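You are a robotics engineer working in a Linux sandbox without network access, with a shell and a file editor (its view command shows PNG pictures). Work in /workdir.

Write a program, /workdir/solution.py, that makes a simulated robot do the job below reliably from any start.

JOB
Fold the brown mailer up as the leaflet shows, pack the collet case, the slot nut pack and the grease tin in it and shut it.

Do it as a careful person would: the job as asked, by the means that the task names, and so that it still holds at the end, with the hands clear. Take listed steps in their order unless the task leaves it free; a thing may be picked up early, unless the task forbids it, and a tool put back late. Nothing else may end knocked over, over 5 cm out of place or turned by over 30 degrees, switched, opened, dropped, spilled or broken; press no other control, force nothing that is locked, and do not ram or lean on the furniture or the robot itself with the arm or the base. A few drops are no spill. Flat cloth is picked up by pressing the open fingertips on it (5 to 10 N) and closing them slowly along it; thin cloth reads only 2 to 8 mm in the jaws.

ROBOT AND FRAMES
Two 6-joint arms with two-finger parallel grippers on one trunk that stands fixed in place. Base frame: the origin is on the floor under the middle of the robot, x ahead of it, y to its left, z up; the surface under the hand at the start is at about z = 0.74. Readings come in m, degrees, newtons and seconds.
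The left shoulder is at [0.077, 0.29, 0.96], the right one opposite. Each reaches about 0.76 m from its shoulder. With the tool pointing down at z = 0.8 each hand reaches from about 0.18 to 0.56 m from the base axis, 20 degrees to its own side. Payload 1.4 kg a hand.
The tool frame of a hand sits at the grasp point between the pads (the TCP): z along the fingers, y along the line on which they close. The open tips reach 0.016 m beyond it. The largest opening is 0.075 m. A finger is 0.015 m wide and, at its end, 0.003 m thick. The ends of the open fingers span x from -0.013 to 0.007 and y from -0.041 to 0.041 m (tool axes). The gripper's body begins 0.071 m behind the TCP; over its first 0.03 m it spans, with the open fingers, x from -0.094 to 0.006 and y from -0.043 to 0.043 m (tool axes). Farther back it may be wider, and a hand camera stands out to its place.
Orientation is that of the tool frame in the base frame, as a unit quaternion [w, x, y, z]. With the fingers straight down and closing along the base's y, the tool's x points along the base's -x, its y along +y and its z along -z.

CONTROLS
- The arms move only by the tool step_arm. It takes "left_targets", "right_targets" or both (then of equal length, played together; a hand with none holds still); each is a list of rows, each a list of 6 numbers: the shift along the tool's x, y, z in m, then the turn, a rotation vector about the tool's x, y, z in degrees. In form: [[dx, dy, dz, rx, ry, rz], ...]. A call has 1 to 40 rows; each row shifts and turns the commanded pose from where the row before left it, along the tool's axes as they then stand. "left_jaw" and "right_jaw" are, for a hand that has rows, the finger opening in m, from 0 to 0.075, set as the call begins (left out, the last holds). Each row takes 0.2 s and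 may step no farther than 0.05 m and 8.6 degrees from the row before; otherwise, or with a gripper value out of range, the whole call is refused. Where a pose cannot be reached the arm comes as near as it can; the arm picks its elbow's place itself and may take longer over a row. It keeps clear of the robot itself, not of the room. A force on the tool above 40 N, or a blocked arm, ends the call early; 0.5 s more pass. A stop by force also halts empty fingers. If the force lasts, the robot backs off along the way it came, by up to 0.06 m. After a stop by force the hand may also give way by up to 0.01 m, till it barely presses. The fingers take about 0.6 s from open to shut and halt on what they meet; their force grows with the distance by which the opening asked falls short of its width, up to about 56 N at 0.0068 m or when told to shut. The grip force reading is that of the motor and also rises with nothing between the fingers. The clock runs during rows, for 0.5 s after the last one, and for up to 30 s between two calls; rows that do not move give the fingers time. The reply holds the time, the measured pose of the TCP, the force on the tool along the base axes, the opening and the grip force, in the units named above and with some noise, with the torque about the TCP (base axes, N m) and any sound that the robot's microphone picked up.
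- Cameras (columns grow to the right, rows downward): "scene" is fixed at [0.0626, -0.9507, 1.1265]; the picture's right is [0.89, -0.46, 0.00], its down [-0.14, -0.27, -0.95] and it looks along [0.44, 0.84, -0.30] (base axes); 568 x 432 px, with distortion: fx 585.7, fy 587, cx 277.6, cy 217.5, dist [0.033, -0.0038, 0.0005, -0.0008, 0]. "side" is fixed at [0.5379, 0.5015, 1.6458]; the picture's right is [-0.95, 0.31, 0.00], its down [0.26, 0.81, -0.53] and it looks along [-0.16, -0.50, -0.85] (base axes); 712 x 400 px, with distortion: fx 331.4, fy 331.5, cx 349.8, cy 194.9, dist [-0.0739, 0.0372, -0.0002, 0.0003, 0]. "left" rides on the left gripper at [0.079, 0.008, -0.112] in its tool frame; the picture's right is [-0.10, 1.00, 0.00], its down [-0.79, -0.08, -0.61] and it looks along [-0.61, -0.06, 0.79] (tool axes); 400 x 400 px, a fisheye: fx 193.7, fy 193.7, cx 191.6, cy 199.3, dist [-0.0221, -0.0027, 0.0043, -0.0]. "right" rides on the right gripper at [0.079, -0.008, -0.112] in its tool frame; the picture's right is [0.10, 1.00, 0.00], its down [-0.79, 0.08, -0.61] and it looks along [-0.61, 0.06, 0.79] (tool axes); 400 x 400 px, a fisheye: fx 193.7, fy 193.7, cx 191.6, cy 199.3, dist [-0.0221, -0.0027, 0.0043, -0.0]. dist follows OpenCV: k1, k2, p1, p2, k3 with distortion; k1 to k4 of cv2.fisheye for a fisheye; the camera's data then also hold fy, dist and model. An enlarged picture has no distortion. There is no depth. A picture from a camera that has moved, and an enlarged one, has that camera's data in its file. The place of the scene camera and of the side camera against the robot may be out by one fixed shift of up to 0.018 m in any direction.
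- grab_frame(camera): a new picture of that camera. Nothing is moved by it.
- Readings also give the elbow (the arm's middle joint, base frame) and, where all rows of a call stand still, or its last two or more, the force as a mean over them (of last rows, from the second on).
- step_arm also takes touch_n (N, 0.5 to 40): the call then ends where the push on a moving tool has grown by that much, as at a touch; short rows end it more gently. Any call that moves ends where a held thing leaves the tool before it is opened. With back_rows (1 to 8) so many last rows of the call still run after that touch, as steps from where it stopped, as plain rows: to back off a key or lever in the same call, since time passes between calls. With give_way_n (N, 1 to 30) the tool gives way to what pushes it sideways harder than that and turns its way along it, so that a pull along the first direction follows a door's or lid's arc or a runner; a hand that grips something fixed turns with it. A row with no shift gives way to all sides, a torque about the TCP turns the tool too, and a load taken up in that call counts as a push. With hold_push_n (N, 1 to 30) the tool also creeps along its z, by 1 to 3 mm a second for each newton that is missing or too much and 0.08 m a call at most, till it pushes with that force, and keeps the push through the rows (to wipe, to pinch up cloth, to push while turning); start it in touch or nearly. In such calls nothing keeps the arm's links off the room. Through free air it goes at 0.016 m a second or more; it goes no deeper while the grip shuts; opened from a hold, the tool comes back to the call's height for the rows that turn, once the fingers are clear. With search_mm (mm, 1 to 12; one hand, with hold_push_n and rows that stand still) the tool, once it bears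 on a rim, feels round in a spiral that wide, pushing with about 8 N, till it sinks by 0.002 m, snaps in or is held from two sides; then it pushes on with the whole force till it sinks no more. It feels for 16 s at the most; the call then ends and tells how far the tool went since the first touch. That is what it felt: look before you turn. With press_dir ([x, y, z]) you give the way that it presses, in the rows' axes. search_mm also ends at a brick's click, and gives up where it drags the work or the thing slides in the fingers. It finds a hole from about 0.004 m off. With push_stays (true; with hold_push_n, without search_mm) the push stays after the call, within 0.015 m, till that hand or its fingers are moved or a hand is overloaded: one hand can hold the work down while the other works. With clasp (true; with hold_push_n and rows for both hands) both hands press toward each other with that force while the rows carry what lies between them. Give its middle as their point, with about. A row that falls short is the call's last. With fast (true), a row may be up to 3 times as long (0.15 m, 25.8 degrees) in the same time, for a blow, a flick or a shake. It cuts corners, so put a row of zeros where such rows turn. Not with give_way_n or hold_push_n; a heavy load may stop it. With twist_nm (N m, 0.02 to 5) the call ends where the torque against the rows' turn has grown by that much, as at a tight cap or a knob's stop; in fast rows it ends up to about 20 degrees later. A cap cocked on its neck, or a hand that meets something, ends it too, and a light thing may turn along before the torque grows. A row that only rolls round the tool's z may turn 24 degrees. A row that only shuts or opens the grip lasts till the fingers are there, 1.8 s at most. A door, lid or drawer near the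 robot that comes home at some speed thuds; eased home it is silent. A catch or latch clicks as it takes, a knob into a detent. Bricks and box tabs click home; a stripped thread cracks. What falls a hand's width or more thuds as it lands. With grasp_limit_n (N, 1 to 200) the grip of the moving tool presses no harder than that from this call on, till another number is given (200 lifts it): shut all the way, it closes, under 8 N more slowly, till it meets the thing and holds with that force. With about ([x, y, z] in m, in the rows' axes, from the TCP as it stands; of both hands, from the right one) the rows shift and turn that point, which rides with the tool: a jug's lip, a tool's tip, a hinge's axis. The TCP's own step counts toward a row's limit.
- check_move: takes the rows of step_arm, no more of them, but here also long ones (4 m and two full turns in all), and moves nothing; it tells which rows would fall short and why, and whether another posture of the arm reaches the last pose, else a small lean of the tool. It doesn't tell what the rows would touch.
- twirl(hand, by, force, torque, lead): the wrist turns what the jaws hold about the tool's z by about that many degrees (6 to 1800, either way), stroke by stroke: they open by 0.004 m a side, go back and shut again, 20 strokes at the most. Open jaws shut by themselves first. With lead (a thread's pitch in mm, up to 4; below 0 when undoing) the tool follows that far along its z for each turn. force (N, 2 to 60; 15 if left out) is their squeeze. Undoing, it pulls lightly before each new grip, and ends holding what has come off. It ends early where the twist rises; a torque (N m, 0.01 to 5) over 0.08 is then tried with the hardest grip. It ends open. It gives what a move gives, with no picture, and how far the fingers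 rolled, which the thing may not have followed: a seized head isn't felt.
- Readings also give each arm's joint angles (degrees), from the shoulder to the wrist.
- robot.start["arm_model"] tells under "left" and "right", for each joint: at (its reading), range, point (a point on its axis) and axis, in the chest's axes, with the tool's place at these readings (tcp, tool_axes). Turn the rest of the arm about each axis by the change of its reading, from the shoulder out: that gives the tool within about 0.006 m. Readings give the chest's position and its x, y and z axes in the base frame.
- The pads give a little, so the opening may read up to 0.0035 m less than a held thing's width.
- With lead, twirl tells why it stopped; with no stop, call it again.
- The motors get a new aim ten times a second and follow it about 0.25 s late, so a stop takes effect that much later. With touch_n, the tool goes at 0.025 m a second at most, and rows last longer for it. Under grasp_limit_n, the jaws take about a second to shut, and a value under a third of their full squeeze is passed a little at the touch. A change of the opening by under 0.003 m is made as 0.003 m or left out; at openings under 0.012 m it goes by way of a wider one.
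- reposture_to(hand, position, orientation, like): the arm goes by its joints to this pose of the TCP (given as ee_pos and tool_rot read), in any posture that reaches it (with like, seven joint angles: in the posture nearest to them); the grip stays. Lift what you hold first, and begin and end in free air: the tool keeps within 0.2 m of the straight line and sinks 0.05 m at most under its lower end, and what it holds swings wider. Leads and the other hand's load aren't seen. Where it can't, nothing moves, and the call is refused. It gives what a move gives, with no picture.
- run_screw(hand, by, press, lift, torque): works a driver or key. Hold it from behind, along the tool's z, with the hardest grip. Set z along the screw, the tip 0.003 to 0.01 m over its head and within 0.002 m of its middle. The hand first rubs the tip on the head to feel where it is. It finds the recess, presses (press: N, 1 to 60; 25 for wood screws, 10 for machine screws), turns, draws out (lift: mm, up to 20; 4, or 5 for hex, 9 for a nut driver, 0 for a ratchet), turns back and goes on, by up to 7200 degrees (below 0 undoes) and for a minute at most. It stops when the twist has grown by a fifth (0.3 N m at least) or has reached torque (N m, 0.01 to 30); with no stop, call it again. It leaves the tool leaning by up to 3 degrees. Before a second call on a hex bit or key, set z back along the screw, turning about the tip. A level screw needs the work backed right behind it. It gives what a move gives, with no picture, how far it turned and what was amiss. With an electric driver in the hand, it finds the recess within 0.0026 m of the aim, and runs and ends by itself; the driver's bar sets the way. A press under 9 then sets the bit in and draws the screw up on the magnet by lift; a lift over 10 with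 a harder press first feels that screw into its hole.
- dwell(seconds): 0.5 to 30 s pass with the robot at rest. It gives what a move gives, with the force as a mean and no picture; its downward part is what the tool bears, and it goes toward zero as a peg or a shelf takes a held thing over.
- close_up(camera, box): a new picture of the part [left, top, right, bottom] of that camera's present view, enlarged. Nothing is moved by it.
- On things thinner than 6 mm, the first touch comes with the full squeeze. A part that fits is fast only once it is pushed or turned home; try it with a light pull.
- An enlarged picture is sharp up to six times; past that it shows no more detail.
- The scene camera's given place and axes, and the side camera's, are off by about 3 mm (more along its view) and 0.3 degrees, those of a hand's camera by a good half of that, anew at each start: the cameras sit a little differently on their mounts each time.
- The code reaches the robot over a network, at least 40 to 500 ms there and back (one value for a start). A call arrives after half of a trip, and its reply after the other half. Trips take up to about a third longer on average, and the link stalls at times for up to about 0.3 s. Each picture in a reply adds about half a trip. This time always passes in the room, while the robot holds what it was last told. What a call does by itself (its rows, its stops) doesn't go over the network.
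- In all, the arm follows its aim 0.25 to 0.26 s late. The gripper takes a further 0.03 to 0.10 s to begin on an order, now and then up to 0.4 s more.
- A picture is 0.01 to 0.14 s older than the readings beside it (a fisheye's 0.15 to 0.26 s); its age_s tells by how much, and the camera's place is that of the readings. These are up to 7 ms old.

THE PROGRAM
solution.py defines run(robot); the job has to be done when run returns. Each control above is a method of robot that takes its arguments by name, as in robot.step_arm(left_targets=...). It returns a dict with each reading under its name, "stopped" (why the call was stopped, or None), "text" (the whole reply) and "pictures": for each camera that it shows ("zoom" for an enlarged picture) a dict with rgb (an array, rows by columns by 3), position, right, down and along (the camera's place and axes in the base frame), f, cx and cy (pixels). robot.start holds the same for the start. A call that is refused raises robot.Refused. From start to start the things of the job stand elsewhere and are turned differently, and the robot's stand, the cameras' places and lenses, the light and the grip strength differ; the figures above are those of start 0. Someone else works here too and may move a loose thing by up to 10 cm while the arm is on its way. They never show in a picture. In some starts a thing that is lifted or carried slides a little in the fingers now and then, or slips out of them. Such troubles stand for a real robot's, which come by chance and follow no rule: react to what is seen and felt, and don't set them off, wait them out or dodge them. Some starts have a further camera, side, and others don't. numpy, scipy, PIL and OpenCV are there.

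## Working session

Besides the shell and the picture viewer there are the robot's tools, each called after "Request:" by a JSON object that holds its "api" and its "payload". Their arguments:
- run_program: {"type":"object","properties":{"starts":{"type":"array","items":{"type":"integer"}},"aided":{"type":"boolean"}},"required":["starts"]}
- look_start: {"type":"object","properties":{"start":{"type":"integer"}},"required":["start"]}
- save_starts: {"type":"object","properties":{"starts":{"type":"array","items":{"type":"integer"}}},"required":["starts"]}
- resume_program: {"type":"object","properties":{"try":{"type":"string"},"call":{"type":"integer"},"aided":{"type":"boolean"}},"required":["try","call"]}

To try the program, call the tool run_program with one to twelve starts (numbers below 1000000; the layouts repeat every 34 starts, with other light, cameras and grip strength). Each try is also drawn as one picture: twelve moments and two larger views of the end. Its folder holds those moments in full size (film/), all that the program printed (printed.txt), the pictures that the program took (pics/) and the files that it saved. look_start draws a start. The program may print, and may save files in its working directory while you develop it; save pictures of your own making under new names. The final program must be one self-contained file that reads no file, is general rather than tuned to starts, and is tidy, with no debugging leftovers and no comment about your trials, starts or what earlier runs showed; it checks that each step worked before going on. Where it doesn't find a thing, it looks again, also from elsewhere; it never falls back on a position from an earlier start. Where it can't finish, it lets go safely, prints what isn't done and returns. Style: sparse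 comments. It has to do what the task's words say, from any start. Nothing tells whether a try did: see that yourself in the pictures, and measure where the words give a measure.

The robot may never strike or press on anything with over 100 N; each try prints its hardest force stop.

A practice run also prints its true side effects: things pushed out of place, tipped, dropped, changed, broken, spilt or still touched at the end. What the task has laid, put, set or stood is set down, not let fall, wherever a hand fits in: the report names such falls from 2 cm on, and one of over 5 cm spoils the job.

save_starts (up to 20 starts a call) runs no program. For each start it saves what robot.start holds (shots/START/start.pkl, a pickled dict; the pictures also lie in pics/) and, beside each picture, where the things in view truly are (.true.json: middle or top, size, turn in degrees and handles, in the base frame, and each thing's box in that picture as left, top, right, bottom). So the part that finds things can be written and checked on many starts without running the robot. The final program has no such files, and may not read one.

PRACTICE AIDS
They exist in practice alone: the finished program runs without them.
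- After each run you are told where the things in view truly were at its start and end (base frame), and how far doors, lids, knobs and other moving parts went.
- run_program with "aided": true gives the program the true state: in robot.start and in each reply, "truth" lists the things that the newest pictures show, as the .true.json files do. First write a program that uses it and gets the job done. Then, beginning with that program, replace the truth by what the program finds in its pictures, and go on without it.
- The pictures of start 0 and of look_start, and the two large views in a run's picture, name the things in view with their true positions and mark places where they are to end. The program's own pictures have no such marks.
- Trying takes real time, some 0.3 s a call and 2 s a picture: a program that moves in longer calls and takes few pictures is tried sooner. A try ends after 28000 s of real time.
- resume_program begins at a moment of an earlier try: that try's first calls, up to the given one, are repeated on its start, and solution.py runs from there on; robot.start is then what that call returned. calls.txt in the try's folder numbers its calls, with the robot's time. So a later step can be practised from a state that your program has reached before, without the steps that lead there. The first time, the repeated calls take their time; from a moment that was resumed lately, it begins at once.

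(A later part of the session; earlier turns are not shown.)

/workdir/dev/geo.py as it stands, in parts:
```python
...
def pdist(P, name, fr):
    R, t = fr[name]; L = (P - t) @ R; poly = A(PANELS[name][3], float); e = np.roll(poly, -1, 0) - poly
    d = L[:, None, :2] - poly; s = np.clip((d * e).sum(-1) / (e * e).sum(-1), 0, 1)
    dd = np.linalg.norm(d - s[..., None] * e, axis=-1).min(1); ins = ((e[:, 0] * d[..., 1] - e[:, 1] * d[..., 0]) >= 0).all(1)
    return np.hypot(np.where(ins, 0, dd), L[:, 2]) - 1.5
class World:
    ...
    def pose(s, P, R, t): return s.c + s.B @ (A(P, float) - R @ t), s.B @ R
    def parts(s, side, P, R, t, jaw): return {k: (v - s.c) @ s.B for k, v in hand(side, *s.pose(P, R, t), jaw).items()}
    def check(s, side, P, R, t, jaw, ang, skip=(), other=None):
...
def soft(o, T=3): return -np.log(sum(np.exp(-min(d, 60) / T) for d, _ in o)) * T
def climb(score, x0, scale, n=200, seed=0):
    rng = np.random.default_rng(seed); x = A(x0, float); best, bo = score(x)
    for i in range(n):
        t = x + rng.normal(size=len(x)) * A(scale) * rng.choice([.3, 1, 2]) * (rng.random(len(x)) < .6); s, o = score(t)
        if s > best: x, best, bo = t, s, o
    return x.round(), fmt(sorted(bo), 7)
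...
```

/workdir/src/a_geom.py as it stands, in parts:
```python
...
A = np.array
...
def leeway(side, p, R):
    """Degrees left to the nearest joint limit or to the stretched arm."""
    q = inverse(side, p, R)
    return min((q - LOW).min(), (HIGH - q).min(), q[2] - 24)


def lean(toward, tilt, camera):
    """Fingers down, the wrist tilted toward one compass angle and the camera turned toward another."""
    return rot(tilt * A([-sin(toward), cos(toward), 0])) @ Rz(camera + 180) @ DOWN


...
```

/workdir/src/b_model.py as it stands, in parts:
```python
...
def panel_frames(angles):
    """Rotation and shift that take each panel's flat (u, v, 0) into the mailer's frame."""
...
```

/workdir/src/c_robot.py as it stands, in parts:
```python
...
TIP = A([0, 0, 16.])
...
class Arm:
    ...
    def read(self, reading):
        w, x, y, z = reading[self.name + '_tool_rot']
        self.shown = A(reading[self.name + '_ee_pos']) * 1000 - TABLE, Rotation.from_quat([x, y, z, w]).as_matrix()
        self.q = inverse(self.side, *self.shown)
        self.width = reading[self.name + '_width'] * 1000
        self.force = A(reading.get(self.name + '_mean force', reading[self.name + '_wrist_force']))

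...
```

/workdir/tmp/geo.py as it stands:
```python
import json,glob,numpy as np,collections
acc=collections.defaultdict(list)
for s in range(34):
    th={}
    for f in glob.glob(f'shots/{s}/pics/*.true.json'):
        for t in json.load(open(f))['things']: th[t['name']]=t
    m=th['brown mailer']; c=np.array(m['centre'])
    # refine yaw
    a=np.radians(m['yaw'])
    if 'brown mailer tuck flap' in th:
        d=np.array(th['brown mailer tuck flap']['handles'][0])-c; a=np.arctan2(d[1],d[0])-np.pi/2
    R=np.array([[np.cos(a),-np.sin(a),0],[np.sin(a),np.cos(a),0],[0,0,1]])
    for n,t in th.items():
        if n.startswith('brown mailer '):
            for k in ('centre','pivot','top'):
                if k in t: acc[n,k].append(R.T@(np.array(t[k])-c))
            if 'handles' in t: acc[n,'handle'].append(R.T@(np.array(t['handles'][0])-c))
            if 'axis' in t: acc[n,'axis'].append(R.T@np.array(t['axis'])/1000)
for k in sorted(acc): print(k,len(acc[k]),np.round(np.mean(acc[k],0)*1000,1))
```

```bash
cd /workdir; cat src/e_steps.py dev/aid.py dev/x1.py
```

```text
# ---------------------------------------------------------------- folding
CORNER = A([6, 0, 16.])


class Job:
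    def __init__(self, robot):
        self.rig = Rig(robot)
        self.left, self.right = self.rig.arms
        self.centre, self.axes, self.angles = np.zeros(3), np.eye(3), {}

    def at(self, place, R, at=TIP, push=NO_FORCE):
        """A pose given in the mailer's frame."""
        return Pose(self.centre + self.axes @ A(place, float), self.axes @ R, at, self.axes @ A(push, float))

    def rise(self, arm, by=(0, 0, 60), **options):
        p, R = arm.pose(arm.goal)
        self.rig.move(arm, Pose(p + R @ TIP + self.axes @ A(by, float), R), **options)

    def hold(self, arm, u, v, R, force=13, at=CORNER):
        """Press the card to the table with shut fingertips."""
        self.rig.swing({arm: self.at((u, v, 45), R, at)}, {arm: 0})
        self.rig.move(arm, self.at((u, v, 14), R, at), rest=0)
        self.rig.move(arm, self.at((u, v, 3), R, at), self.at((u, v, 3), R, at, -3 * UP), self.at((u, v, 3), R, at, -force * UP), speed=25)

    def unhold(self, arm):
        p, R = arm.pose(arm.goal)
        self.rig.move(arm, Pose(p, R, (0, 0, 0)), Pose(p + UP * 45, R, (0, 0, 0)), rest=0)

    def prise(self, arm, edge, inward, length, R, angle, moment=110, press=6):
        """Lift a flat flap by friction, a fingertip pushing on its free edge."""
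        edge, inward = A([*edge, 0.]), A([*inward, 0.])
        crease, at = edge + inward * length, fingertip(R, -inward, 75)
        self.rig.swing({arm: self.at(edge - inward * 12 + UP * 35, R, at)}, {arm: 75})
        self.rig.move(arm, self.at(edge - inward * 12 + UP * 10, R, at), rest=0)
        self.rig.move(arm, self.at(edge - inward * 12, R, at), self.at(edge - inward * 11, R, at, -3.5 * UP),
                      self.at(edge, R, at, 2 * inward - 3.5 * UP), self.at(edge, R, at, (press + 1) * inward - 3 * UP), speed=25)

        def arc(a, radius=length, press=0., turn=0.):
            out, up = UP * sin(a) - inward * cos(a), UP * cos(a) + inward * sin(a)
            return self.at(crease + out * radius, R, at, turn * up - press * out)

        now, turn = 0., moment / length
        for _ in range(9):
            self.rig.move(arm, arc(now + 8, length, press, turn), speed=30, rest=2)
            off = self.local(arm.point(at)) - crease
            before, now = now, np.degrees(np.arctan2(off[2], -off @ inward))
            if now > angle or np.hypot(off[2], off @ inward) < length * .75 - 2:
                break
            turn += 25 / length * (now < before + 5)
        self.rig.move(arm, arc(now - 3), arc(now - 10, length + 16), speed=30)
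        tell(self, f'prised {now:.0f} in {_}', arm, at)

    def local(self, point):
        return (point - self.centre) @ self.axes

    def on_panel(self, name, angles, place, R, at=TIP, push=NO_FORCE):
        """A pose given in the flat frame of a panel."""
        turn, shift = panel_frames(angles)[name]
        return self.at(turn @ A(place, float) + shift, turn @ R, at, turn @ A(push, float))

    def fork(self, back, lid, wing, skew, push=0, down=0, shift=(0, 0, 0)):
        pose = self.on_panel('wingL', dict(back=back, lid=lid, wingL=wing), (-102, 160, 0),
                             aim((cos(skew), sin(skew), 0), A([0, -1, 0])), TIP, (0, 0, push))
        pose.place += self.axes @ shift
        pose.push -= UP * down
        return pose

    def ear_fork(self, front, ear, skew, down=0, shift=(0, 0, 0)):
        pose = self.on_panel('front earL', {'front': front, 'front earL': ear}, (-108, -79, 0),
                             aim((cos(skew), sin(skew), 0), A([0, -1, 0])))
        pose.place += self.axes @ shift
        pose.push -= UP * down
        return pose

    def pinch(self, arm, fork):
        """Slip one finger under a prised flap and shut the other on it."""
        self.rise(arm, (-20, 0, 20))
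        self.rig.swing({arm: fork((-40, 0, 30))}, {arm: 24})
        self.rig.move(arm, fork((-40, 0, 3)), speed=40)
        self.rig.settle(arm)
        tell(self, 'low', arm, fingertip(arm.pose()[1], -UP, 24))
        self.rig.move(arm, fork((0, 0, 1)), speed=40)
        tell(self, 'under', arm, fingertip(arm.pose()[1], -UP, 24))
        self.rig.grip(arm, 0)
        tell(self, 'shut', arm)

    def raise_front(self):
        rig, L, R = self.rig, self.left, self.right
        rig.swing({L: self.at((-170, -60, 150), lean(-90, 20, -90)), R: self.at((100, 20, 150), lean(0, 35, 0))})
        self.hold(R, 30, 15, lean(-5, 38, -5), 16)
        self.prise(L, (-140, -75), (1, 0), 50, askew(180, 11, -90, 3), 33, 55, 4.5)
        self.pinch(L, lambda shift: self.ear_fork(0, 35, 18, 0, shift))
        for p in ((40, 34, 28), (70, 26, 44), (100, 6, 56), (120, 0, 58), (143, -3, 58, 2)):
            rig.move(L, self.ear_fork(*p), speed=50)
            tell(self, f'{p} {leeway(LEFT, *L.shown):.0f}', L)
        snap(self)
        rig.wait(8)
        rig.move(L, self.ear_fork(110, 0, 58), self.ear_fork(86, 0, 58), speed=50)
        tell(self, 'back', L)
        rig.grip(L, 30)
        rig.move(L, self.ear_fork(86, 0, 58, 0, (-35, 0, 55)))
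        self.unhold(R)
        tell(self, 'out', L)

    def raise_back(self):
        rig, L, R = self.rig, self.left, self.right
        rig.swing({L: self.at((-170, 100, 150), lean(-90, 20, -90)), R: self.at((100, 100, 150), lean(-45, 40, -90))})
        self.hold(R, 10, 160, lean(-45, 28, -90))
        self.prise(L, (-125.8, 168), (1, 0), 44, askew(180, 11, -90, 22), 33)
        self.pinch(L, lambda shift: self.fork(0, 0, 33, 10, shift=shift))
        self.unhold(R)
        self.hold(R, 15, -18, lean(-32, 42, -12), 16)
        rig.move(L, *(self.fork(*p) for p in ((25, 3, 25, 0, 2), (60, 4, 15, -15, 2), (85, 4, 5, -23, 2),
                                              (100, 4, 0, -27, 1, 2), (106, 2, 0, -27, 0, 4))), speed=50)
        tell(self, 'up', L)
        self.unhold(R)
        self.rise(R, (240, -50, 40))
        rig.move(L, *(self.fork(*p, shift=(0, -10, 0)) for p in ((115, 2, -3, -27, 0, 4), (128, 3, -5, -27, 0, 4), (141, 4, -5, -27, 0, 5))), speed=50)
        tell(self, 'over', L)
        rig.wait(8)
        rig.move(L, *(self.fork(*p, shift=(0, -10, 0)) for p in ((120, 0, -5, -27, 0, 2), (100, 0, -3, -27, 0, 1), (88, -2, 0, -27))), speed=50)
        rig.grip(L, 30)
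        rig.move(L, self.fork(88, -2, 0, -27, shift=(-60, -10, 25)))
        tell(self, 'out', L)

    def sweep(self, arm, crease, inward, radius, camera, dip, steps, jaw=26):
        """Slide a finger under a prised flap and push it round; a step is (angle, tilt of the hand, push)."""
        crease, inward = A([*crease, HALF]), A([*inward, 0.])
        outward = np.degrees(np.arctan2(-inward[1], -inward[0]))

        def arc(a, tilt, push=0., radius=radius, lift=0.):
            out, up = UP * sin(a) - inward * cos(a), UP * cos(a) + inward * sin(a)
            R = askew(outward, tilt, camera, dip)
            return self.at(crease + out * radius - up * HALF + UP * lift, R, fingertip(R, -inward, jaw), up * push)

        tilt = steps[0][1]
        self.rig.swing({arm: arc(0, tilt, 0, radius + 32, 35)}, {arm: jaw})
        self.rig.move(arm, arc(0, tilt, 0, radius + 32, 10), rest=0)
        low = arc(0, tilt, 0, radius + 30, 2)
        self.rig.move(arm, low, speed=25)
        self.rig.settle(arm)
        tell(self, 'low', arm, low.at)
        self.rig.move(arm, arc(0, tilt, 0, radius, 2), speed=40)
        tell(self, 'under', arm, low.at)
        for step in steps:
            self.rig.move(arm, arc(*step), speed=40)
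            tell(self, f'{step}', arm, low.at)
        return arc

    def drag(self, spots, path, dip=3, lift=0, down=.8):
        """Clasp the card between two finger pads at spots (u, v) of its edge, and slide it along a path of (x, y, yaw)."""
        across = unit([*np.subtract(spots[1], spots[0]), 0])
        way = np.degrees(np.arctan2(across[1], across[0]))

        def hands(centre, axes, gap, height, down=0., squeeze=0., drift=(NO_FORCE, NO_FORCE)):
            poses = {}
            for arm, spot, pull in zip(self.rig.arms, spots, drift):
                R, inward = askew(way + 90 + 90 * arm.side, 7, way - 90, dip), arm.side * across
                poses[arm] = Pose(centre + axes @ (A([*spot, height]) - inward * gap), axes @ R, fingertip(R, -inward, 75),
                                  axes @ inward * squeeze + pull - down * UP)
            return poses

        def through(*stages, **options):
            return self.rig.lines({arm: [stage[arm] for stage in stages] for arm in self.rig.arms}, **options)

        here = self.centre, self.axes
        self.rig.swing(hands(*here, 9, 40), {arm: 75 for arm in self.rig.arms})
        through(hands(*here, 9, 10), rest=0)
        through(hands(*here, 9, 0), hands(*here, 9, 0, 3), speed=25)
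        through(hands(*here, 0, 0, 3, 2), hands(*here, 0, 0, 2, 6), speed=25)
        stages = [hands(*here, 0, lift, down, 6)]
        for x, y, yaw in path:
            there = A([x, y, 0.]), Rz(yaw)
            steps = [there[0] - here[0] + (there[1] - here[1]) @ [*spot, 0] for spot in spots]
            here = there
            stages.append(hands(*here, 0, lift, down, 6, [(.7 + max(down, 0)) * step / (np.linalg.norm(step) + 2) for step in steps]))
        through(*stages, speed=60, rest=2)
        self.centre, self.axes = here
        through(hands(*here, 0, 2, 0, 1), hands(*here, 10, 4), hands(*here, 14, 45), speed=50)


# ---------------------------------------------------------------- practice aids
import pickle, json, time
np.set_printoptions(precision=1, suppress=True, linewidth=200)
SHORT = {'front wall': 'front', 'back wall': 'back', 'lid': 'lid', 'tuck flap': 'tuck'}
for _w, _e in (('left', 'L'), ('right', 'R')):
    SHORT.update({f'{_w} front ear': 'front ear' + _e, f'{_w} back ear': 'back ear' + _e, f'{_w} lid wing': 'wing' + _e,
                  f'{_w} outer wall': 'outer' + _e, f'{_w} wall top': 'top' + _e, f'{_w} inner wall': 'inner' + _e})
def true_state(reading):
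    th = {t['name']: t for t in reading.get('truth', [])}; m = th.get('brown mailer')
    ang = {SHORT[n[13:]]: t['now'] for n, t in th.items() if 'now' in t and n[13:] in SHORT}
    if m is None: return None, None, ang, th
    c = A(m['centre']) * 1000 - TABLE; yaw = m['yaw']; fr = panel_frames(ang); num = 0
    for n, t in th.items():
        k = SHORT.get(n[13:])
        if k and 'pivot' in t and k[:3] in ('out', 'top') and (k[0] == 'o' or 'outer' + k[-1] in ang):
            R, s = fr[k]; l = R @ [*PANELS[k][1], 0] + s; d = A(t['pivot']) * 1000 - TABLE - c
            num += complex(d[0], d[1]) * complex(l[0], l[1]).conjugate()
    if abs(num) > 1e4: yaw = yaw + np.clip(wrap(np.degrees(np.angle(num)) - yaw), -.5, .5)
    B = Rz(yaw); loc = lambda n, k: (A(th['brown mailer ' + n][k]) * 1000 - TABLE - A([c[0], c[1], 0])) @ B
    for w, sg in (('back', 1), ('front', -1)):
        for e in ('left', 'right'):
            if w not in ang and f'brown mailer {e} {w} ear' in th:
                a = A(th[f'brown mailer {e} {w} ear']['axis']) @ B * (1 if e == 'left' else -1); ang[w] = np.degrees(np.arctan2(a[2] * sg, a[1]))
    for e in ('left', 'right'):
        if f'brown mailer {e} lid wing' in th:
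            a = A(th[f'brown mailer {e} lid wing']['axis']) @ B * (1 if e == 'left' else -1); tot = np.degrees(np.arctan2(a[2], a[1]))
            if 'back' in ang and 'lid' not in ang: ang['lid'] = wrap(tot - ang['back'])
            if 'lid' in ang and 'back' not in ang: ang['back'] = wrap(tot - ang['lid'])
    return c, yaw, dict(sorted(ang.items(), key=lambda i: NAMES.index(i[0]))), th
def tell(job, tag='', arm=None, at=TIP):
    c, yaw, ang, th = true_state(job.rig.reading); s = ''
    if arm is not None: s = f' at {(arm.point(at) - job.centre) @ job.axes} F {-arm.force @ job.axes} w{arm.width:.1f}'
    print(f'[{job.rig.n}] {tag}{s} |', '' if c is None else f'{c[0]:.0f},{c[1]:.0f} y{yaw:.1f} t{th["brown mailer"]["tilt"]}',
          ' '.join(f"{k.replace('front ear', 'fe').replace('back ear', 'be')}={v:.0f}" for k, v in ang.items() if abs(v) > 1.5))
def see(job):
    c, yaw, ang, th = true_state(job.rig.reading)
    if c is not None: job.centre, job.axes = A([c[0], c[1], 0]), Rz(yaw)
    job.angles.update(ang)
_call = Rig.call
def _counted(self, control, **k):
    r = _call(self, control, **k); self.n += 1
    if r.get('stopped'): print(f'  [{self.n}] stopped:', r['stopped'][:110])
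    odd = [l for l in r.get('text', '').split('\n') if l.strip() and not l.startswith(('t:', 'left_', 'right_', 'chest', 'left joints allow', 'right joints allow', 'truth', 'stops so far'))]
    if odd and control not in ('close_up', 'grab_frame') and not r.get('stopped'): print(f'  [{self.n}] text:', ' / '.join(odd).replace('out of reach, approached as far as the arm can', 'short')[:200])
    self.bad += bool(r.get('stopped') or 'out of reach' in r.get('text', ''))
    if self.bad > 2: raise SystemExit
    return r
Rig.call = _counted; Rig.n = 0; Rig.bad = 0
def snap(job, cam='scene', P=(0, 30, 50), half=170, name=None):
    c = job.cams.get(cam) or job.rig.call('grab_frame', camera=cam)['pictures'][cam]; job.cams[cam] = c
    d = (job.centre + job.axes @ A(P, float) + TABLE) / 1000 - c['position']; z = d @ c['along']
    x = d @ c['right'] / z * c['f'] + c['cx']; y = d @ c['down'] / z * c['f'] + c['cy']; r = half / 1000 / z * c['f']; H, W = c['rgb'].shape[:2]
    im = job.rig.call('close_up', camera=cam, box=[int(max(0, x - r)), int(max(0, y - r * .75)), int(min(W, x + r)), int(min(H, y + r * .75))])['pictures']['zoom']['rgb']
    job.snaps.append(cv2.putText(cv2.resize(im, (480, 360), interpolation=cv2.INTER_AREA), f'{job.rig.n} {name or ""}', (4, 16), 0, .55, (255, 255, 0), 1))
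    S = job.snaps + [job.snaps[0] * 0] * (-len(job.snaps) % 3)
    cv2.imwrite('snaps.png', np.vstack([np.hstack(S[i:i + 3]) for i in range(0, len(S), 3)])[..., ::-1])
def save(job, tag):
    d = dict(job.__dict__); rig = d.pop('rig'); d.pop('snaps'); d.pop('left'); d.pop('right'); d['arms'] = [a.__dict__ for a in rig.arms]; d['n'] = rig.n
    pickle.dump(d, open(f'state_{tag}.pkl', 'wb')); print(f'saved {tag} at call {rig.n}')
def load(job, run, tag):
    d = pickle.load(open(f'/workdir/runs/{run}/state_{tag}.pkl', 'rb'))
    for a, s in zip(job.rig.arms, d.pop('arms')): a.__dict__.update(s)
    job.rig.n = d.pop('n'); job.__dict__.update(d)
def begin(robot, run=None, tag=None):
    job = Job(robot); job.snaps = []; job.cams = {k: v for k, v in robot.start.get('pictures', {}).items() if k in ('scene', 'side')}
    if run: load(job, run, tag)
    return job
def run(robot):
    job = begin(robot); rig = job.rig; L, R = rig.arms; see(job)
    for a in rig.arms: a.fix = pickle.load(open('/workdir/tmp/fix9.pkl', 'rb'))[a.name]
    rig.swing({L: job.at((-150, 70, 100), lean(-90, 10, -90)), R: job.at((150, 70, 100), lean(-90, 10, -90))})
    job.drag([(-140, 75), (140, 75)], [(363, 13, -91), (388, 45, -90)]); tell(job, 'dragged'); see(job)
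    save(job, 'a')
    job.raise_front(); see(job); snap(job)
    save(job, 'b')
    job.raise_back(); see(job); snap(job)
    save(job, 'c')
```

```bash
cd /workdir; cat dev/geo.py; cat dev/cam.py dev/mont.py; ls runs/035_start9; cat runs/035_start9/printed.txt | tail -50
```

```text
# offline clearance checks
exec(open('/workdir/src/a_geom.py').read()); exec(open('/workdir/src/b_model.py').read())
np.set_printoptions(precision=1, suppress=True, linewidth=200)
def _box(lo, hi, s):
    g = np.stack(np.meshgrid(*[np.linspace(a, b, max(2, int((b - a) / s) + 1)) for a, b in zip(lo, hi)], indexing='ij'), -1).reshape(-1, 3)
    return g[((abs(g - lo) < 1e-6) | (abs(g - hi) < 1e-6)).any(1)]
def _finger():
    P = []
    for h in list(np.arange(0, 30, 2.5)) + list(np.arange(30, 77, 4)):
        x0 = np.interp(h, [0, 40, 52, 56, 66, 67, 76], [-5, -47, -75, -96, -96, -45, -45]); th = np.interp(h, [0, 25, 62], [3, 8, 22])
        for x in np.linspace(x0, 7, int((7 - x0) / 6) + 2):
            P += [(x, 0, 16 - h), (x, th, 16 - h)]
        P += [(x0, th / 2, 16 - h), (7, th / 2, 16 - h)]
    return A(P)
FING = _finger()
BODY = np.r_[_box((-94, -43, -84), (6, 43, -60), 9), _box((-94, -16, -106), (-74, 16, -84), 10),
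             [(-44 + 30 * cos(a), 30 * sin(a), z) for a in range(0, 360, 30) for z in range(-200, -84, 14)]]
CAM = np.r_[_box((66, -13, -137), (96, 13, -107), 10), [(x, 0, -125) for x in range(-10, 70, 8)]]
def hand(side, p, R, jaw):
    f = FING + [0, jaw / 2, 0]; q = inverse(side, p, R); _, _, pts, ax = forward(side, q)
    d = dict(fp=f, fm=f * [1, -1, 1], body=BODY, cam=CAM + [0, 8 * side, 0]); d = {k: p + v @ R.T for k, v in d.items()}
    d['tip'] = np.r_[d['fp'][FING[:, 2] > 8], d['fm'][FING[:, 2] > 8]]
    d['fp'] = d['fp'][FING[:, 2] <= 8]; d['fm'] = d['fm'][FING[:, 2] <= 8]
    l = unit(pts[4] - pts[3]); o = np.cross(l, ax[3])
    mot = [pts[4] + ax[4] * s + 30 * (l * cos(a) + ax[3] * sin(a)) for a in range(0, 360, 45) for s in (-100, -65, -30)] if 0 else []
    ring = lambda c, e1, e2, r: [c + r * (e1 * cos(a) + e2 * sin(a)) for a in range(0, 360, 45)]
    for s in (35, 65, 100): mot += ring(pts[4] + side * ax[4] * s, l, ax[3], 30)
    for s in (-35, 0, 35): mot += ring(pts[3] + ax[3] * s, l, o, 33)
    e = unit(pts[3] - pts[2])
    for s in np.linspace(0, 1, 8): mot += ring(pts[2] + (pts[3] - pts[2]) * s, ax[3], np.cross(e, ax[3]), 30)
    d['arm'] = A(mot)
    return d
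def pdist(P, name, fr):
    R, t = fr[name]; L = (P - t) @ R; poly = A(PANELS[name][3], float); e = np.roll(poly, -1, 0) - poly
    d = L[:, None, :2] - poly; s = np.clip((d * e).sum(-1) / (e * e).sum(-1), 0, 1)
    dd = np.linalg.norm(d - s[..., None] * e, axis=-1).min(1); ins = ((e[:, 0] * d[..., 1] - e[:, 1] * d[..., 0]) >= 0).all(1)
    return np.hypot(np.where(ins, 0, dd), L[:, 2]) - 1.5
class World:
    def __init__(s, x=380, y=40, yaw=-90): s.c = A([x, y, 0.]); s.B = Rz(yaw)
    def pose(s, P, R, t): return s.c + s.B @ (A(P, float) - R @ t), s.B @ R
    def parts(s, side, P, R, t, jaw): return {k: (v - s.c) @ s.B for k, v in hand(side, *s.pose(P, R, t), jaw).items()}
    def check(s, side, P, R, t, jaw, ang, skip=(), other=None):
        out = [(leeway(side, *s.pose(P, R, t)), 'joint')]; fr = panel_frames(ang); H = s.parts(side, P, R, t, jaw)
        for k, v in H.items():
            if k != 'tip' and (k, 'table') not in skip: out.append((v[:, 2].min(), k + '-table'))
            for n in NAMES:
                if (k, n) in skip or (k == 'tip' and 'tip' in skip) or (k[0] == 'f' and ('f', n) in skip): continue
                out.append((pdist(v, n, fr).min(), k + '-' + n))
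            w = v @ s.B.T + s.c
            if k != 'arm': out.append((np.hypot(np.maximum(w[:, 0] - 150, 0), np.maximum(abs(w[:, 2] - 130) - 35, 0)).min(), k + '-plate'))
        if other is not None:
            from scipy.spatial import cKDTree
            T = cKDTree(np.vstack(list(other.values())))
            for k, v in H.items(): out.append((T.query(v)[0].min(), k + '-other'))
        return sorted(out)
def fmt(o, n=4): return ', '.join(f'{k} {d:.0f}' for d, k in o[:n])
def draw(views, states, size=330):
    rows = []
    for ang, hands in states:
        fr = panel_frames(ang); ims = []
        for az, el in views:
            d = -A([cos(el) * cos(az), cos(el) * sin(az), sin(el)]); r = unit(np.cross(d, UP)); dn = np.cross(d, r); M = A([r, dn, d]); k = size / 520
            im = np.full((size, size, 3), 255, 'u1'); it = []; px = lambda P: (((P - [0, 20, 70]) @ M.T)[:, :2] * k + size / 2).round().astype('i4')
            for n in NAMES:
                P = np.c_[A(PANELS[n][3], float), np.zeros(len(PANELS[n][3]))] @ fr[n][0].T + fr[n][1]
                sh = .75 + .25 * abs(fr[n][0][:, 2] @ unit([.3, -.5, .8])); cv2.fillPoly(im, [px(P)], (int(140 * sh), int(195 * sh), int(235 * sh)))
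            for n in NAMES:
                P = np.c_[A(PANELS[n][3], float), np.zeros(len(PANELS[n][3]))] @ fr[n][0].T + fr[n][1]; cv2.polylines(im, [px(P)], True, (20, 60, 110), 1, cv2.LINE_AA)
            for H, col in zip(hands, ((200, 0, 0), (0, 120, 0))):
                for kk, v in H.items():
                    for p in px(v):
                        if 0 <= p[0] < size and 0 <= p[1] < size: cv2.circle(im, tuple(int(a) for a in p), 1 if kk in ('cam', 'arm') else 0, (0, 0, 255) if kk == 'cam' else col, -1)
            ims.append(im)
        rows.append(np.hstack(ims))
    cv2.imwrite('/workdir/tmp/a.png', np.vstack(rows))
def search(side, items, x0, free=(0, 1, 2), xs=(350, 430), cap=15, n=250, seed=0, y=40):
    """items: list of (P, at, jaw, ang, skip, other); one orientation for all"""
    rng = np.random.default_rng(seed)
    def score(x):
        R = lean(*x); o = []
        for P, at, jaw, ang, skip, oth in items:
            for k, xc in enumerate(xs):
                w = World(xc, y)
                if k == 0: o += w.check(side, P, R, at, jaw, ang, skip, oth)[:3]
                else: o.append((leeway(side, *w.pose(P, R, at)), 'joint'))
        o.sort(); return -np.log(sum(np.exp(-min(d, 60) / 3) for d, _ in o)) * 3, o
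    x = A(x0, float); best, bo = score(x)
    for i in range(n):
        t = x.copy(); t[list(free)] += rng.normal(size=len(free)) * rng.choice([3, 10, 30]); t[1] = abs(t[1]); s, o = score(t)
        if s > best: x, best, bo = t, s, o
    return x.round(), fmt(bo, 5)
TIP = A([0, 0, 16.])
def soft(o, T=3): return -np.log(sum(np.exp(-min(d, 60) / T) for d, _ in o)) * T
def climb(score, x0, scale, n=200, seed=0):
    rng = np.random.default_rng(seed); x = A(x0, float); best, bo = score(x)
    for i in range(n):
        t = x + rng.normal(size=len(x)) * A(scale) * rng.choice([.3, 1, 2]) * (rng.random(len(x)) < .6); s, o = score(t)
        if s > best: x, best, bo = t, s, o
    return x.round(), fmt(sorted(bo), 7)
CORNER = A([6, 0, 16.])
def compl(side, p, R, at):
    q = inverse(side, p, R); p, R, pts, ax = forward(side, q); J = np.cross(ax, p + R @ at - pts)
    return (J / (A([80, 80, 80, 10, 10, 10.]) * 1000)[:, None]).T @ J
import numpy as np, cv2, json, pickle, glob
def project(c, P):
    d = np.asarray(P) - c['position']; x, y, z = d @ c['right'], d @ c['down'], d @ c['along']
    k = c.get('dist')
    if c.get('model') == 'fisheye':
        r = np.hypot(x, y) + 1e-12; t = np.arctan2(r, z); t2 = t * t
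        s = t * (1 + t2 * (k[0] + t2 * (k[1] + t2 * (k[2] + t2 * k[3])))) / r; x, y = x * s, y * s; ok = t < 1.15
    else:
        ok = z > .01; z = np.maximum(z, .01); x, y = x / z, y / z; r2 = x * x + y * y; ok &= r2 < 2.5
        if k is not None:
            s = 1 + r2 * (k[0] + r2 * (k[1] + r2 * k[4]))
            x, y = x * s + 2 * k[2] * x * y + k[3] * (r2 + 2 * x * x), y * s + k[2] * (r2 + 2 * y * y) + 2 * k[3] * x * y
    u, v = x * c['f'] + c['cx'], y * c.get('fy', c['f']) + c['cy']; H, W = c['rgb'].shape[:2]
    return u, v, ok & (u >= 0) & (v >= 0) & (u <= W - 1) & (v <= H - 1)
def truth(s):
    th = {}
    for f in glob.glob(f'/workdir/shots/{s}/pics/*.true.json'):
        for t in json.load(open(f))['things']: th[t['name']] = t
    return th
def start(s): return pickle.load(open(f'/workdir/shots/{s}/start.pkl', 'rb'))
import sys,glob
from PIL import Image, ImageDraw
# mont.py cols width files...
cols=int(sys.argv[1]); w=int(sys.argv[2]); fs=sys.argv[3:]
ims=[Image.open(f).convert('RGB') for f in fs]
ims=[i.resize((w,int(i.height*w/i.width)),Image.LANCZOS) for i in ims]
rows=[ims[i:i+cols] for i in range(0,len(ims),cols)]
W=Image.new('RGB',(cols*w,sum(max(i.height for i in r) for r in rows))); y=0; k=0
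for r in rows:
    for j,i in enumerate(r):
        ImageDraw.Draw(i).text((3,3),fs[k].split('/')[-1][:-4],fill=(255,255,0)); k+=1; W.paste(i,(j*w,y))
    y+=max(i.height for i in r)
W.save('/workdir/tmp/a.png'); print(W.size)
calls.txt
film
film.png
pics
printed.txt
snaps.png
solution.py
state_a.pkl
state_b.pkl
state_c.pkl
[7] dragged | 393,50 y-89.8 t0 
saved a at call 7
[19] prised 35 in 3 at [-150.4  -75.    29.2] F [-0.7 -0.4  0. ] w75.0 | 393,50 y-89.8 t0 feL=13
[25] low at [-151.6  -80.9    4.3] F [-0.6  0.1  1.2] w24.2 | 393,50 y-89.8 t0 feL=13
[26] under at [-112.5  -85.6    1.4] F [ 1.8 -1.7 -1.3] w24.2 | 393,50 y-89.8 t0 feL=23
[27] shut at [-107.4  -80.2   11.6] F [ 2.1  0.2 -1.7] w2.0 | 393,50 y-89.8 t0 feL=35
[28] (40, 34, 28) 39 at [-102.8  -77.8   23.7] F [0.2 2.7 0.6] w2.3 | 389,48 y-87.0 t0 front=31 feL=37
[29] (70, 26, 44) 44 at [-99.8 -70.9  30.9] F [1.5 3.4 1.1] w2.3 | 386,46 y-84.7 t1 front=61 feL=33 outerR=2
[30] (100, 6, 56) 38 at [-104.5  -60.7   28.8] F [3.5 3.4 0.5] w2.2 | 387,46 y-85.3 t3 front=99 feL=13 feR=-2 beR=3 outerR=3
[31] (120, 0, 58) 29 at [-109.   -47.6   26.2] F [ 5.3  1.9 -0.1] w2.2 | 392,48 y-88.1 t3 front=120 feL=4 feR=-3 beR=3 outerR=3
[32] (143, -3, 58, 2) 5 at [-113.1  -33.2   14. ] F [ 2.5  4.2 -2.5] w2.2 | 398,49 y-91.5 t0 front=139 feL=-4 feR=-9
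[35] back at [-112.2  -49.5   25.5] F [ 1.9 -1.4  3.3] w2.0 | 398,49 y-91.4 t2 front=85 feL=-3 beR=2 outerR=2
[38] out at [-142.8  -55.7   81.5] F [-0.3  0.5  1.1] w30.0 | 397,48 y-91.3 t0 front=82 feL=3
saved b at call 39
[53] prised 109 in 5 at [-75.1 167.3  55.5] F [0.3 0.  0.7] w74.5 | 397,48 y-91.3 t0 wingL=12
[57] low at [-147.3  155.7    5.4] F [ 0.2  1.4 -0.3] w23.6 | 397,48 y-91.4 t0 wingL=12
[58] under at [-111.   153.3    2.2] F [ 0.3 -0.8  0.9] w23.6 | 397,48 y-91.4 t0 wingL=17
[59] shut at [-104.2  159.6   13.7] F [ 1.4 -0.1 -0.7] w2.2 | 397,48 y-91.4 t0 wingL=33
  [63] stopped: stopped in row 17 (right hand): the arm was blocked; the commanded pose is now the measured one
[64] up at [-114.3   23.9  103.7] F [ 6.  -1.3 -3.4] w2.2 | 383,59 y-96.9 t3 front=76 back=98 lid=8 feL=3 wingL=9 outerR=3
[67] over at [-104.5  -47.4   64.6] F [ 1.4  0.3 -5.1] w2.2 | 371,40 y-90.7 t0 front=76 back=136 lid=7 feL=3 beL=-2 wingL=-4
[71] out at [-167.5   48.3  129.5] F [-0.6  0.7  0.3] w30.0 | 378,44 y-92.5 t0 front=76 back=80 feL=3 wingL=3
saved c at call 72
```

View /workdir/runs/035_start9/snaps.png

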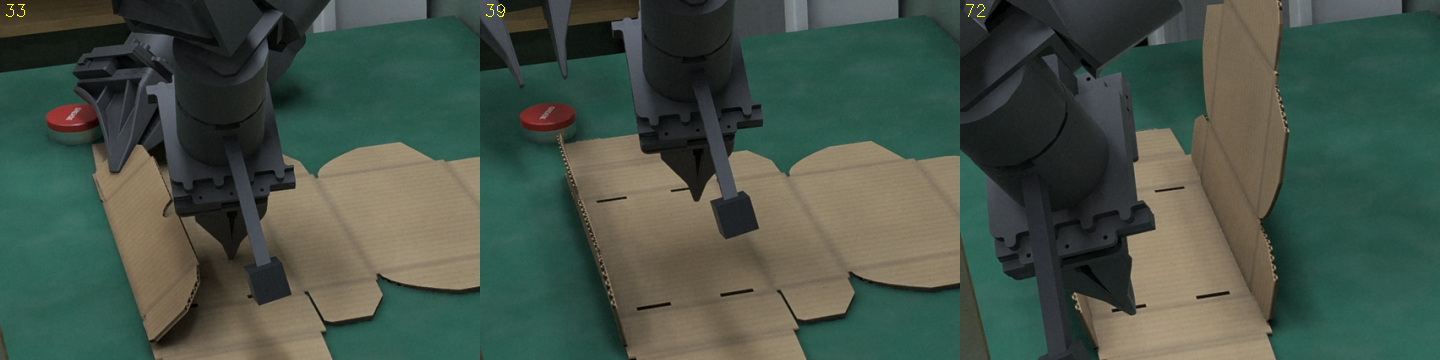

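```bash
cd /workdir; cat > tmp/s_ear.py <<'E'
exec(open('/workdir/dev/geo.py').read())
import sys
def way(wall, a, r, h, wa=82):
    s = 1 if wall == 'back' else -1; n = wall + ' earL'; ang = {'front': 80, 'back': 82, 'lid': 2, n: a}
    if wall == 'front': ang['back earL'] = 82
    R, t = panel_frames(ang)[n]
    return R @ A([-90 - r, s * (54 + h), -4]) + t, ang, n
def mk(wall, jawf):
    def score(x):
        R = lean(*x[:3]); o = []
        for a in (-8, 30, 65, 100, 140):
            P, ang, n = way(wall, a, 38, 22); jaw = jawf
            at = A([0, np.sign(R[:, 1] @ [0, 1 if wall == 'back' else -1, 0]) * jaw / 2, 16])
            c = World(385, 45).check(1, P, R, at, jaw, ang, ('tip',))
            o += [(d + (12 if k.endswith(n) else 0), f'{a}:{k}') for d, k in c[:5]]
            for xc, y in ((460, 45), (385, -45), (460, -45)): o.append((leeway(1, *World(xc, y).pose(P, R, at)), f'{a}:joint{xc},{y}'))
        return soft(o), o
    return score
for wall in ('back', 'front'):
    for x0 in ((180, 40, 180), (200, 50, -90), (230, 40, 220)):
        print(wall, x0, climb(mk(wall, 0), x0, (12, 8, 15), 70))
E
time python3 tmp/s_ear.py
```

```text
back (180, 40, 180) (array([207.,  57., 165.]), '-8:fp-back earL 11, 30:fm-back earL 11, 30:fp-back earL 11, -8:fm-back earL 11, 65:fm-back earL 11, 65:fp-back earL 11, 100:fp-back earL 14')
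back (200, 50, -90) (array([220.,  60., -51.]), '-8:fm-back earL 11, -8:fp-back earL 11, 65:fm-back earL 11, 30:fm-back earL 11, 30:fp-back earL 11, 65:fp-back earL 12, 140:body-front earL 16')
back (230, 40, 220) (array([233.,  39., 162.]), '65:fm-back earL 11, -8:fp-back earL 11, 30:fm-back earL 11, 30:fp-back earL 11, 100:fm-back earL 11, 100:fp-back earL 11, -8:fm-back earL 11')
front (180, 40, 180) (array([182.,  53., 202.]), '-8:fm-front earL 11, 30:fm-front earL 11, -8:fp-front earL 11, 30:fp-front earL 11, 65:fm-front earL 11, 65:fp-front earL 12, 100:fm-front earL 14')
front (200, 50, -90) (array([199.,  62., -83.]), '140:fm-front earL 11, -8:fm-front earL 11, -8:fp-front earL 11, 30:fm-front earL 12, 140:fm-front 12, 140:fp-front 12, 140:fp-front earL 12')
front (230, 40, 220) (array([229.,  19., 225.]), '100:fm-front earL 11, -8:fm-front earL 11, 140:fm-front earL 11, 140:fm-front 11, 30:fm-front earL 11, -8:fp-front earL 11, 30:fp-front earL 11')
real	0m28.493s
user	0m28.544s
sys	0m0.064s
```

```bash
cd /workdir; cat > tmp/s_ear2.py <<'E'
exec(open('/workdir/tmp/s_ear.py').read().split('def mk')[0])
for wall, x in (('back', (225, 45, 170)), ('back', (215, 50, 175)), ('back', (235, 42, 175)), ('front', (185, 45, 190)), ('front', (195, 45, 200))):
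    R = lean(*x); print(wall, x)
    for a in (-15, 30, 65, 100, 140):
        P, ang, n = way(wall, a, 38, 22)
        c = World(385, 45).check(1, P, R, TIP, 0, ang, ('tip', ('f', n)))
        H = World(385, 45).parts(1, P, R, TIP, 0); fr = panel_frames(ang); V = np.r_[H['fp'], H['fm'], H['tip']]; Rn, t = fr[n]; Lc = (V - t) @ Rn; d = pdist(V, n, fr); m = d < Lc[:, 2].__abs__() - 1.4
        print('  ', a, P, fmt(c, 4), '| pen %.1f' % (Lc[m, 2].max() + 1.5 if m.any() else -9), [round(leeway(1, *World(xc, y).pose(P, R, TIP))) for xc, y in ((460, 45), (385, -45), (460, -45))])
E
python3 tmp/s_ear2.py
```

```text
back (225, 45, 170)
   -15 [-125.7   70.6   21.4] fp-wingL 9, body-wingL 11, fm-wingL 18, fp-back 20 | pen 44.6 [38, 43, 48]
   30 [-124.9   41.7   25.4] fm-outerL 24, fm-topL 26, fp-outerL 27, fm-table 27 | pen 29.1 [39, 36, 50]
   65 [-109.7   24.6   27.8] body-front earL 20, joint 25, fm-outerL 26, body-front 26 | pen 13.5 [42, 35, 52]
   100 [-87.3  19.3  28.6] body-front earL 12, body-front 17, joint 26, fm-outerL 27 | pen 4.2 [43, 37, 53]
   140 [-63.5  29.8  27.1] body-front 16, body-front earL 17, fm-base 25, fp-back 26 | pen 0.6 [47, 43, 56]
back (215, 50, 175)
   -15 [-125.7   70.6   21.4] fp-wingL 8, body-wingL 10, fm-wingL 17, fm-outerL 20 | pen 31.9 [43, 42, 54]
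   30 [-124.9   41.7   25.4] fm-outerL 22, fm-topL 24, fp-outerL 25, fm-table 25 | pen 20.3 [43, 35, 54]
   65 [-109.7   24.6   27.8] fm-outerL 25, joint 26, body-front earL 26, fp-outerL 27 | pen 10.7 [45, 33, 51]
   100 [-87.3  19.3  28.6] body-front earL 15, fm-outerL 25, body-front 26, joint 26 | pen 1.4 [44, 35, 52]
   140 [-63.5  29.8  27.1] body-front earL 19, body-front 21, fm-base 24, fp-back 25 | pen 0.4 [48, 41, 58]
back (235, 42, 175)
   -15 [-125.7   70.6   21.4] fp-wingL 6, body-wingL 8, fm-wingL 15, fp-back 15 | pen 49.5 [43, 46, 53]
   30 [-124.9   41.7   25.4] fm-outerL 25, fm-topL 27, body-front earL 27, fp-outerL 28 | pen 36.0 [44, 40, 54]
   65 [-109.7   24.6   27.8] body-front earL 17, body-front 21, joint 26, fm-outerL 27 | pen 17.9 [44, 39, 54]
   100 [-87.3  19.3  28.6] body-front earL 10, body-front 13, fm-outerL 28, joint 28 | pen 6.5 [45, 42, 57]
   140 [-63.5  29.8  27.1] body-front 15, body-front earL 16, fm-base 26, fp-back 27 | pen 1.1 [50, 48, 60]
front (185, 45, 190)
   -15 [-125.7  -71.3   20.8] fp-table 23, fm-table 23, fp-outerL 23, fp-topL 26 | pen 9.4 [44, 33, 48]
   30 [-124.9  -42.5   25.9] fp-outerL 25, fm-outerL 25, fp-topL 26, fm-topL 27 | pen 7.3 [44, 40, 48]
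   65 [-109.7  -25.6   28.9] fp-outerL 28, fm-outerL 28, fp-back earL 29, fp-table 31 | pen 3.7 [44, 45, 48]
   100 [-87.3 -20.3  29.8] fp-back earL 23, fm-back earL 28, fp-outerL 29, fm-outerL 29 | pen 1.9 [45, 49, 49]
   140 [-63.5 -30.7  27.9] fm-front 14, fp-front 25, fp-base 27, fm-base 27 | pen 1.2 [46, 49, 51]
front (195, 45, 200)
   -15 [-125.7  -71.3   20.8] fp-table 23, fm-table 23, joint 24, fp-outerL 24 | pen 9.3 [43, 27, 45]
   30 [-124.9  -42.5   25.9] fp-outerL 25, fm-outerL 25, fp-topL 26, fm-topL 27 | pen 7.0 [47, 34, 53]
   65 [-109.7  -25.6   28.9] fp-outerL 28, fm-outerL 28, fp-back earL 29, fp-table 31 | pen 2.9 [47, 40, 53]
   100 [-87.3 -20.3  29.8] fp-back earL 24, fp-outerL 29, fm-outerL 29, fm-back earL 29 | pen 2.2 [49, 43, 55]
   140 [-63.5 -30.7  27.9] fm-front 7, fp-front 21, fp-base 27, fm-base 27 | pen 0.9 [50, 43, 57]
```

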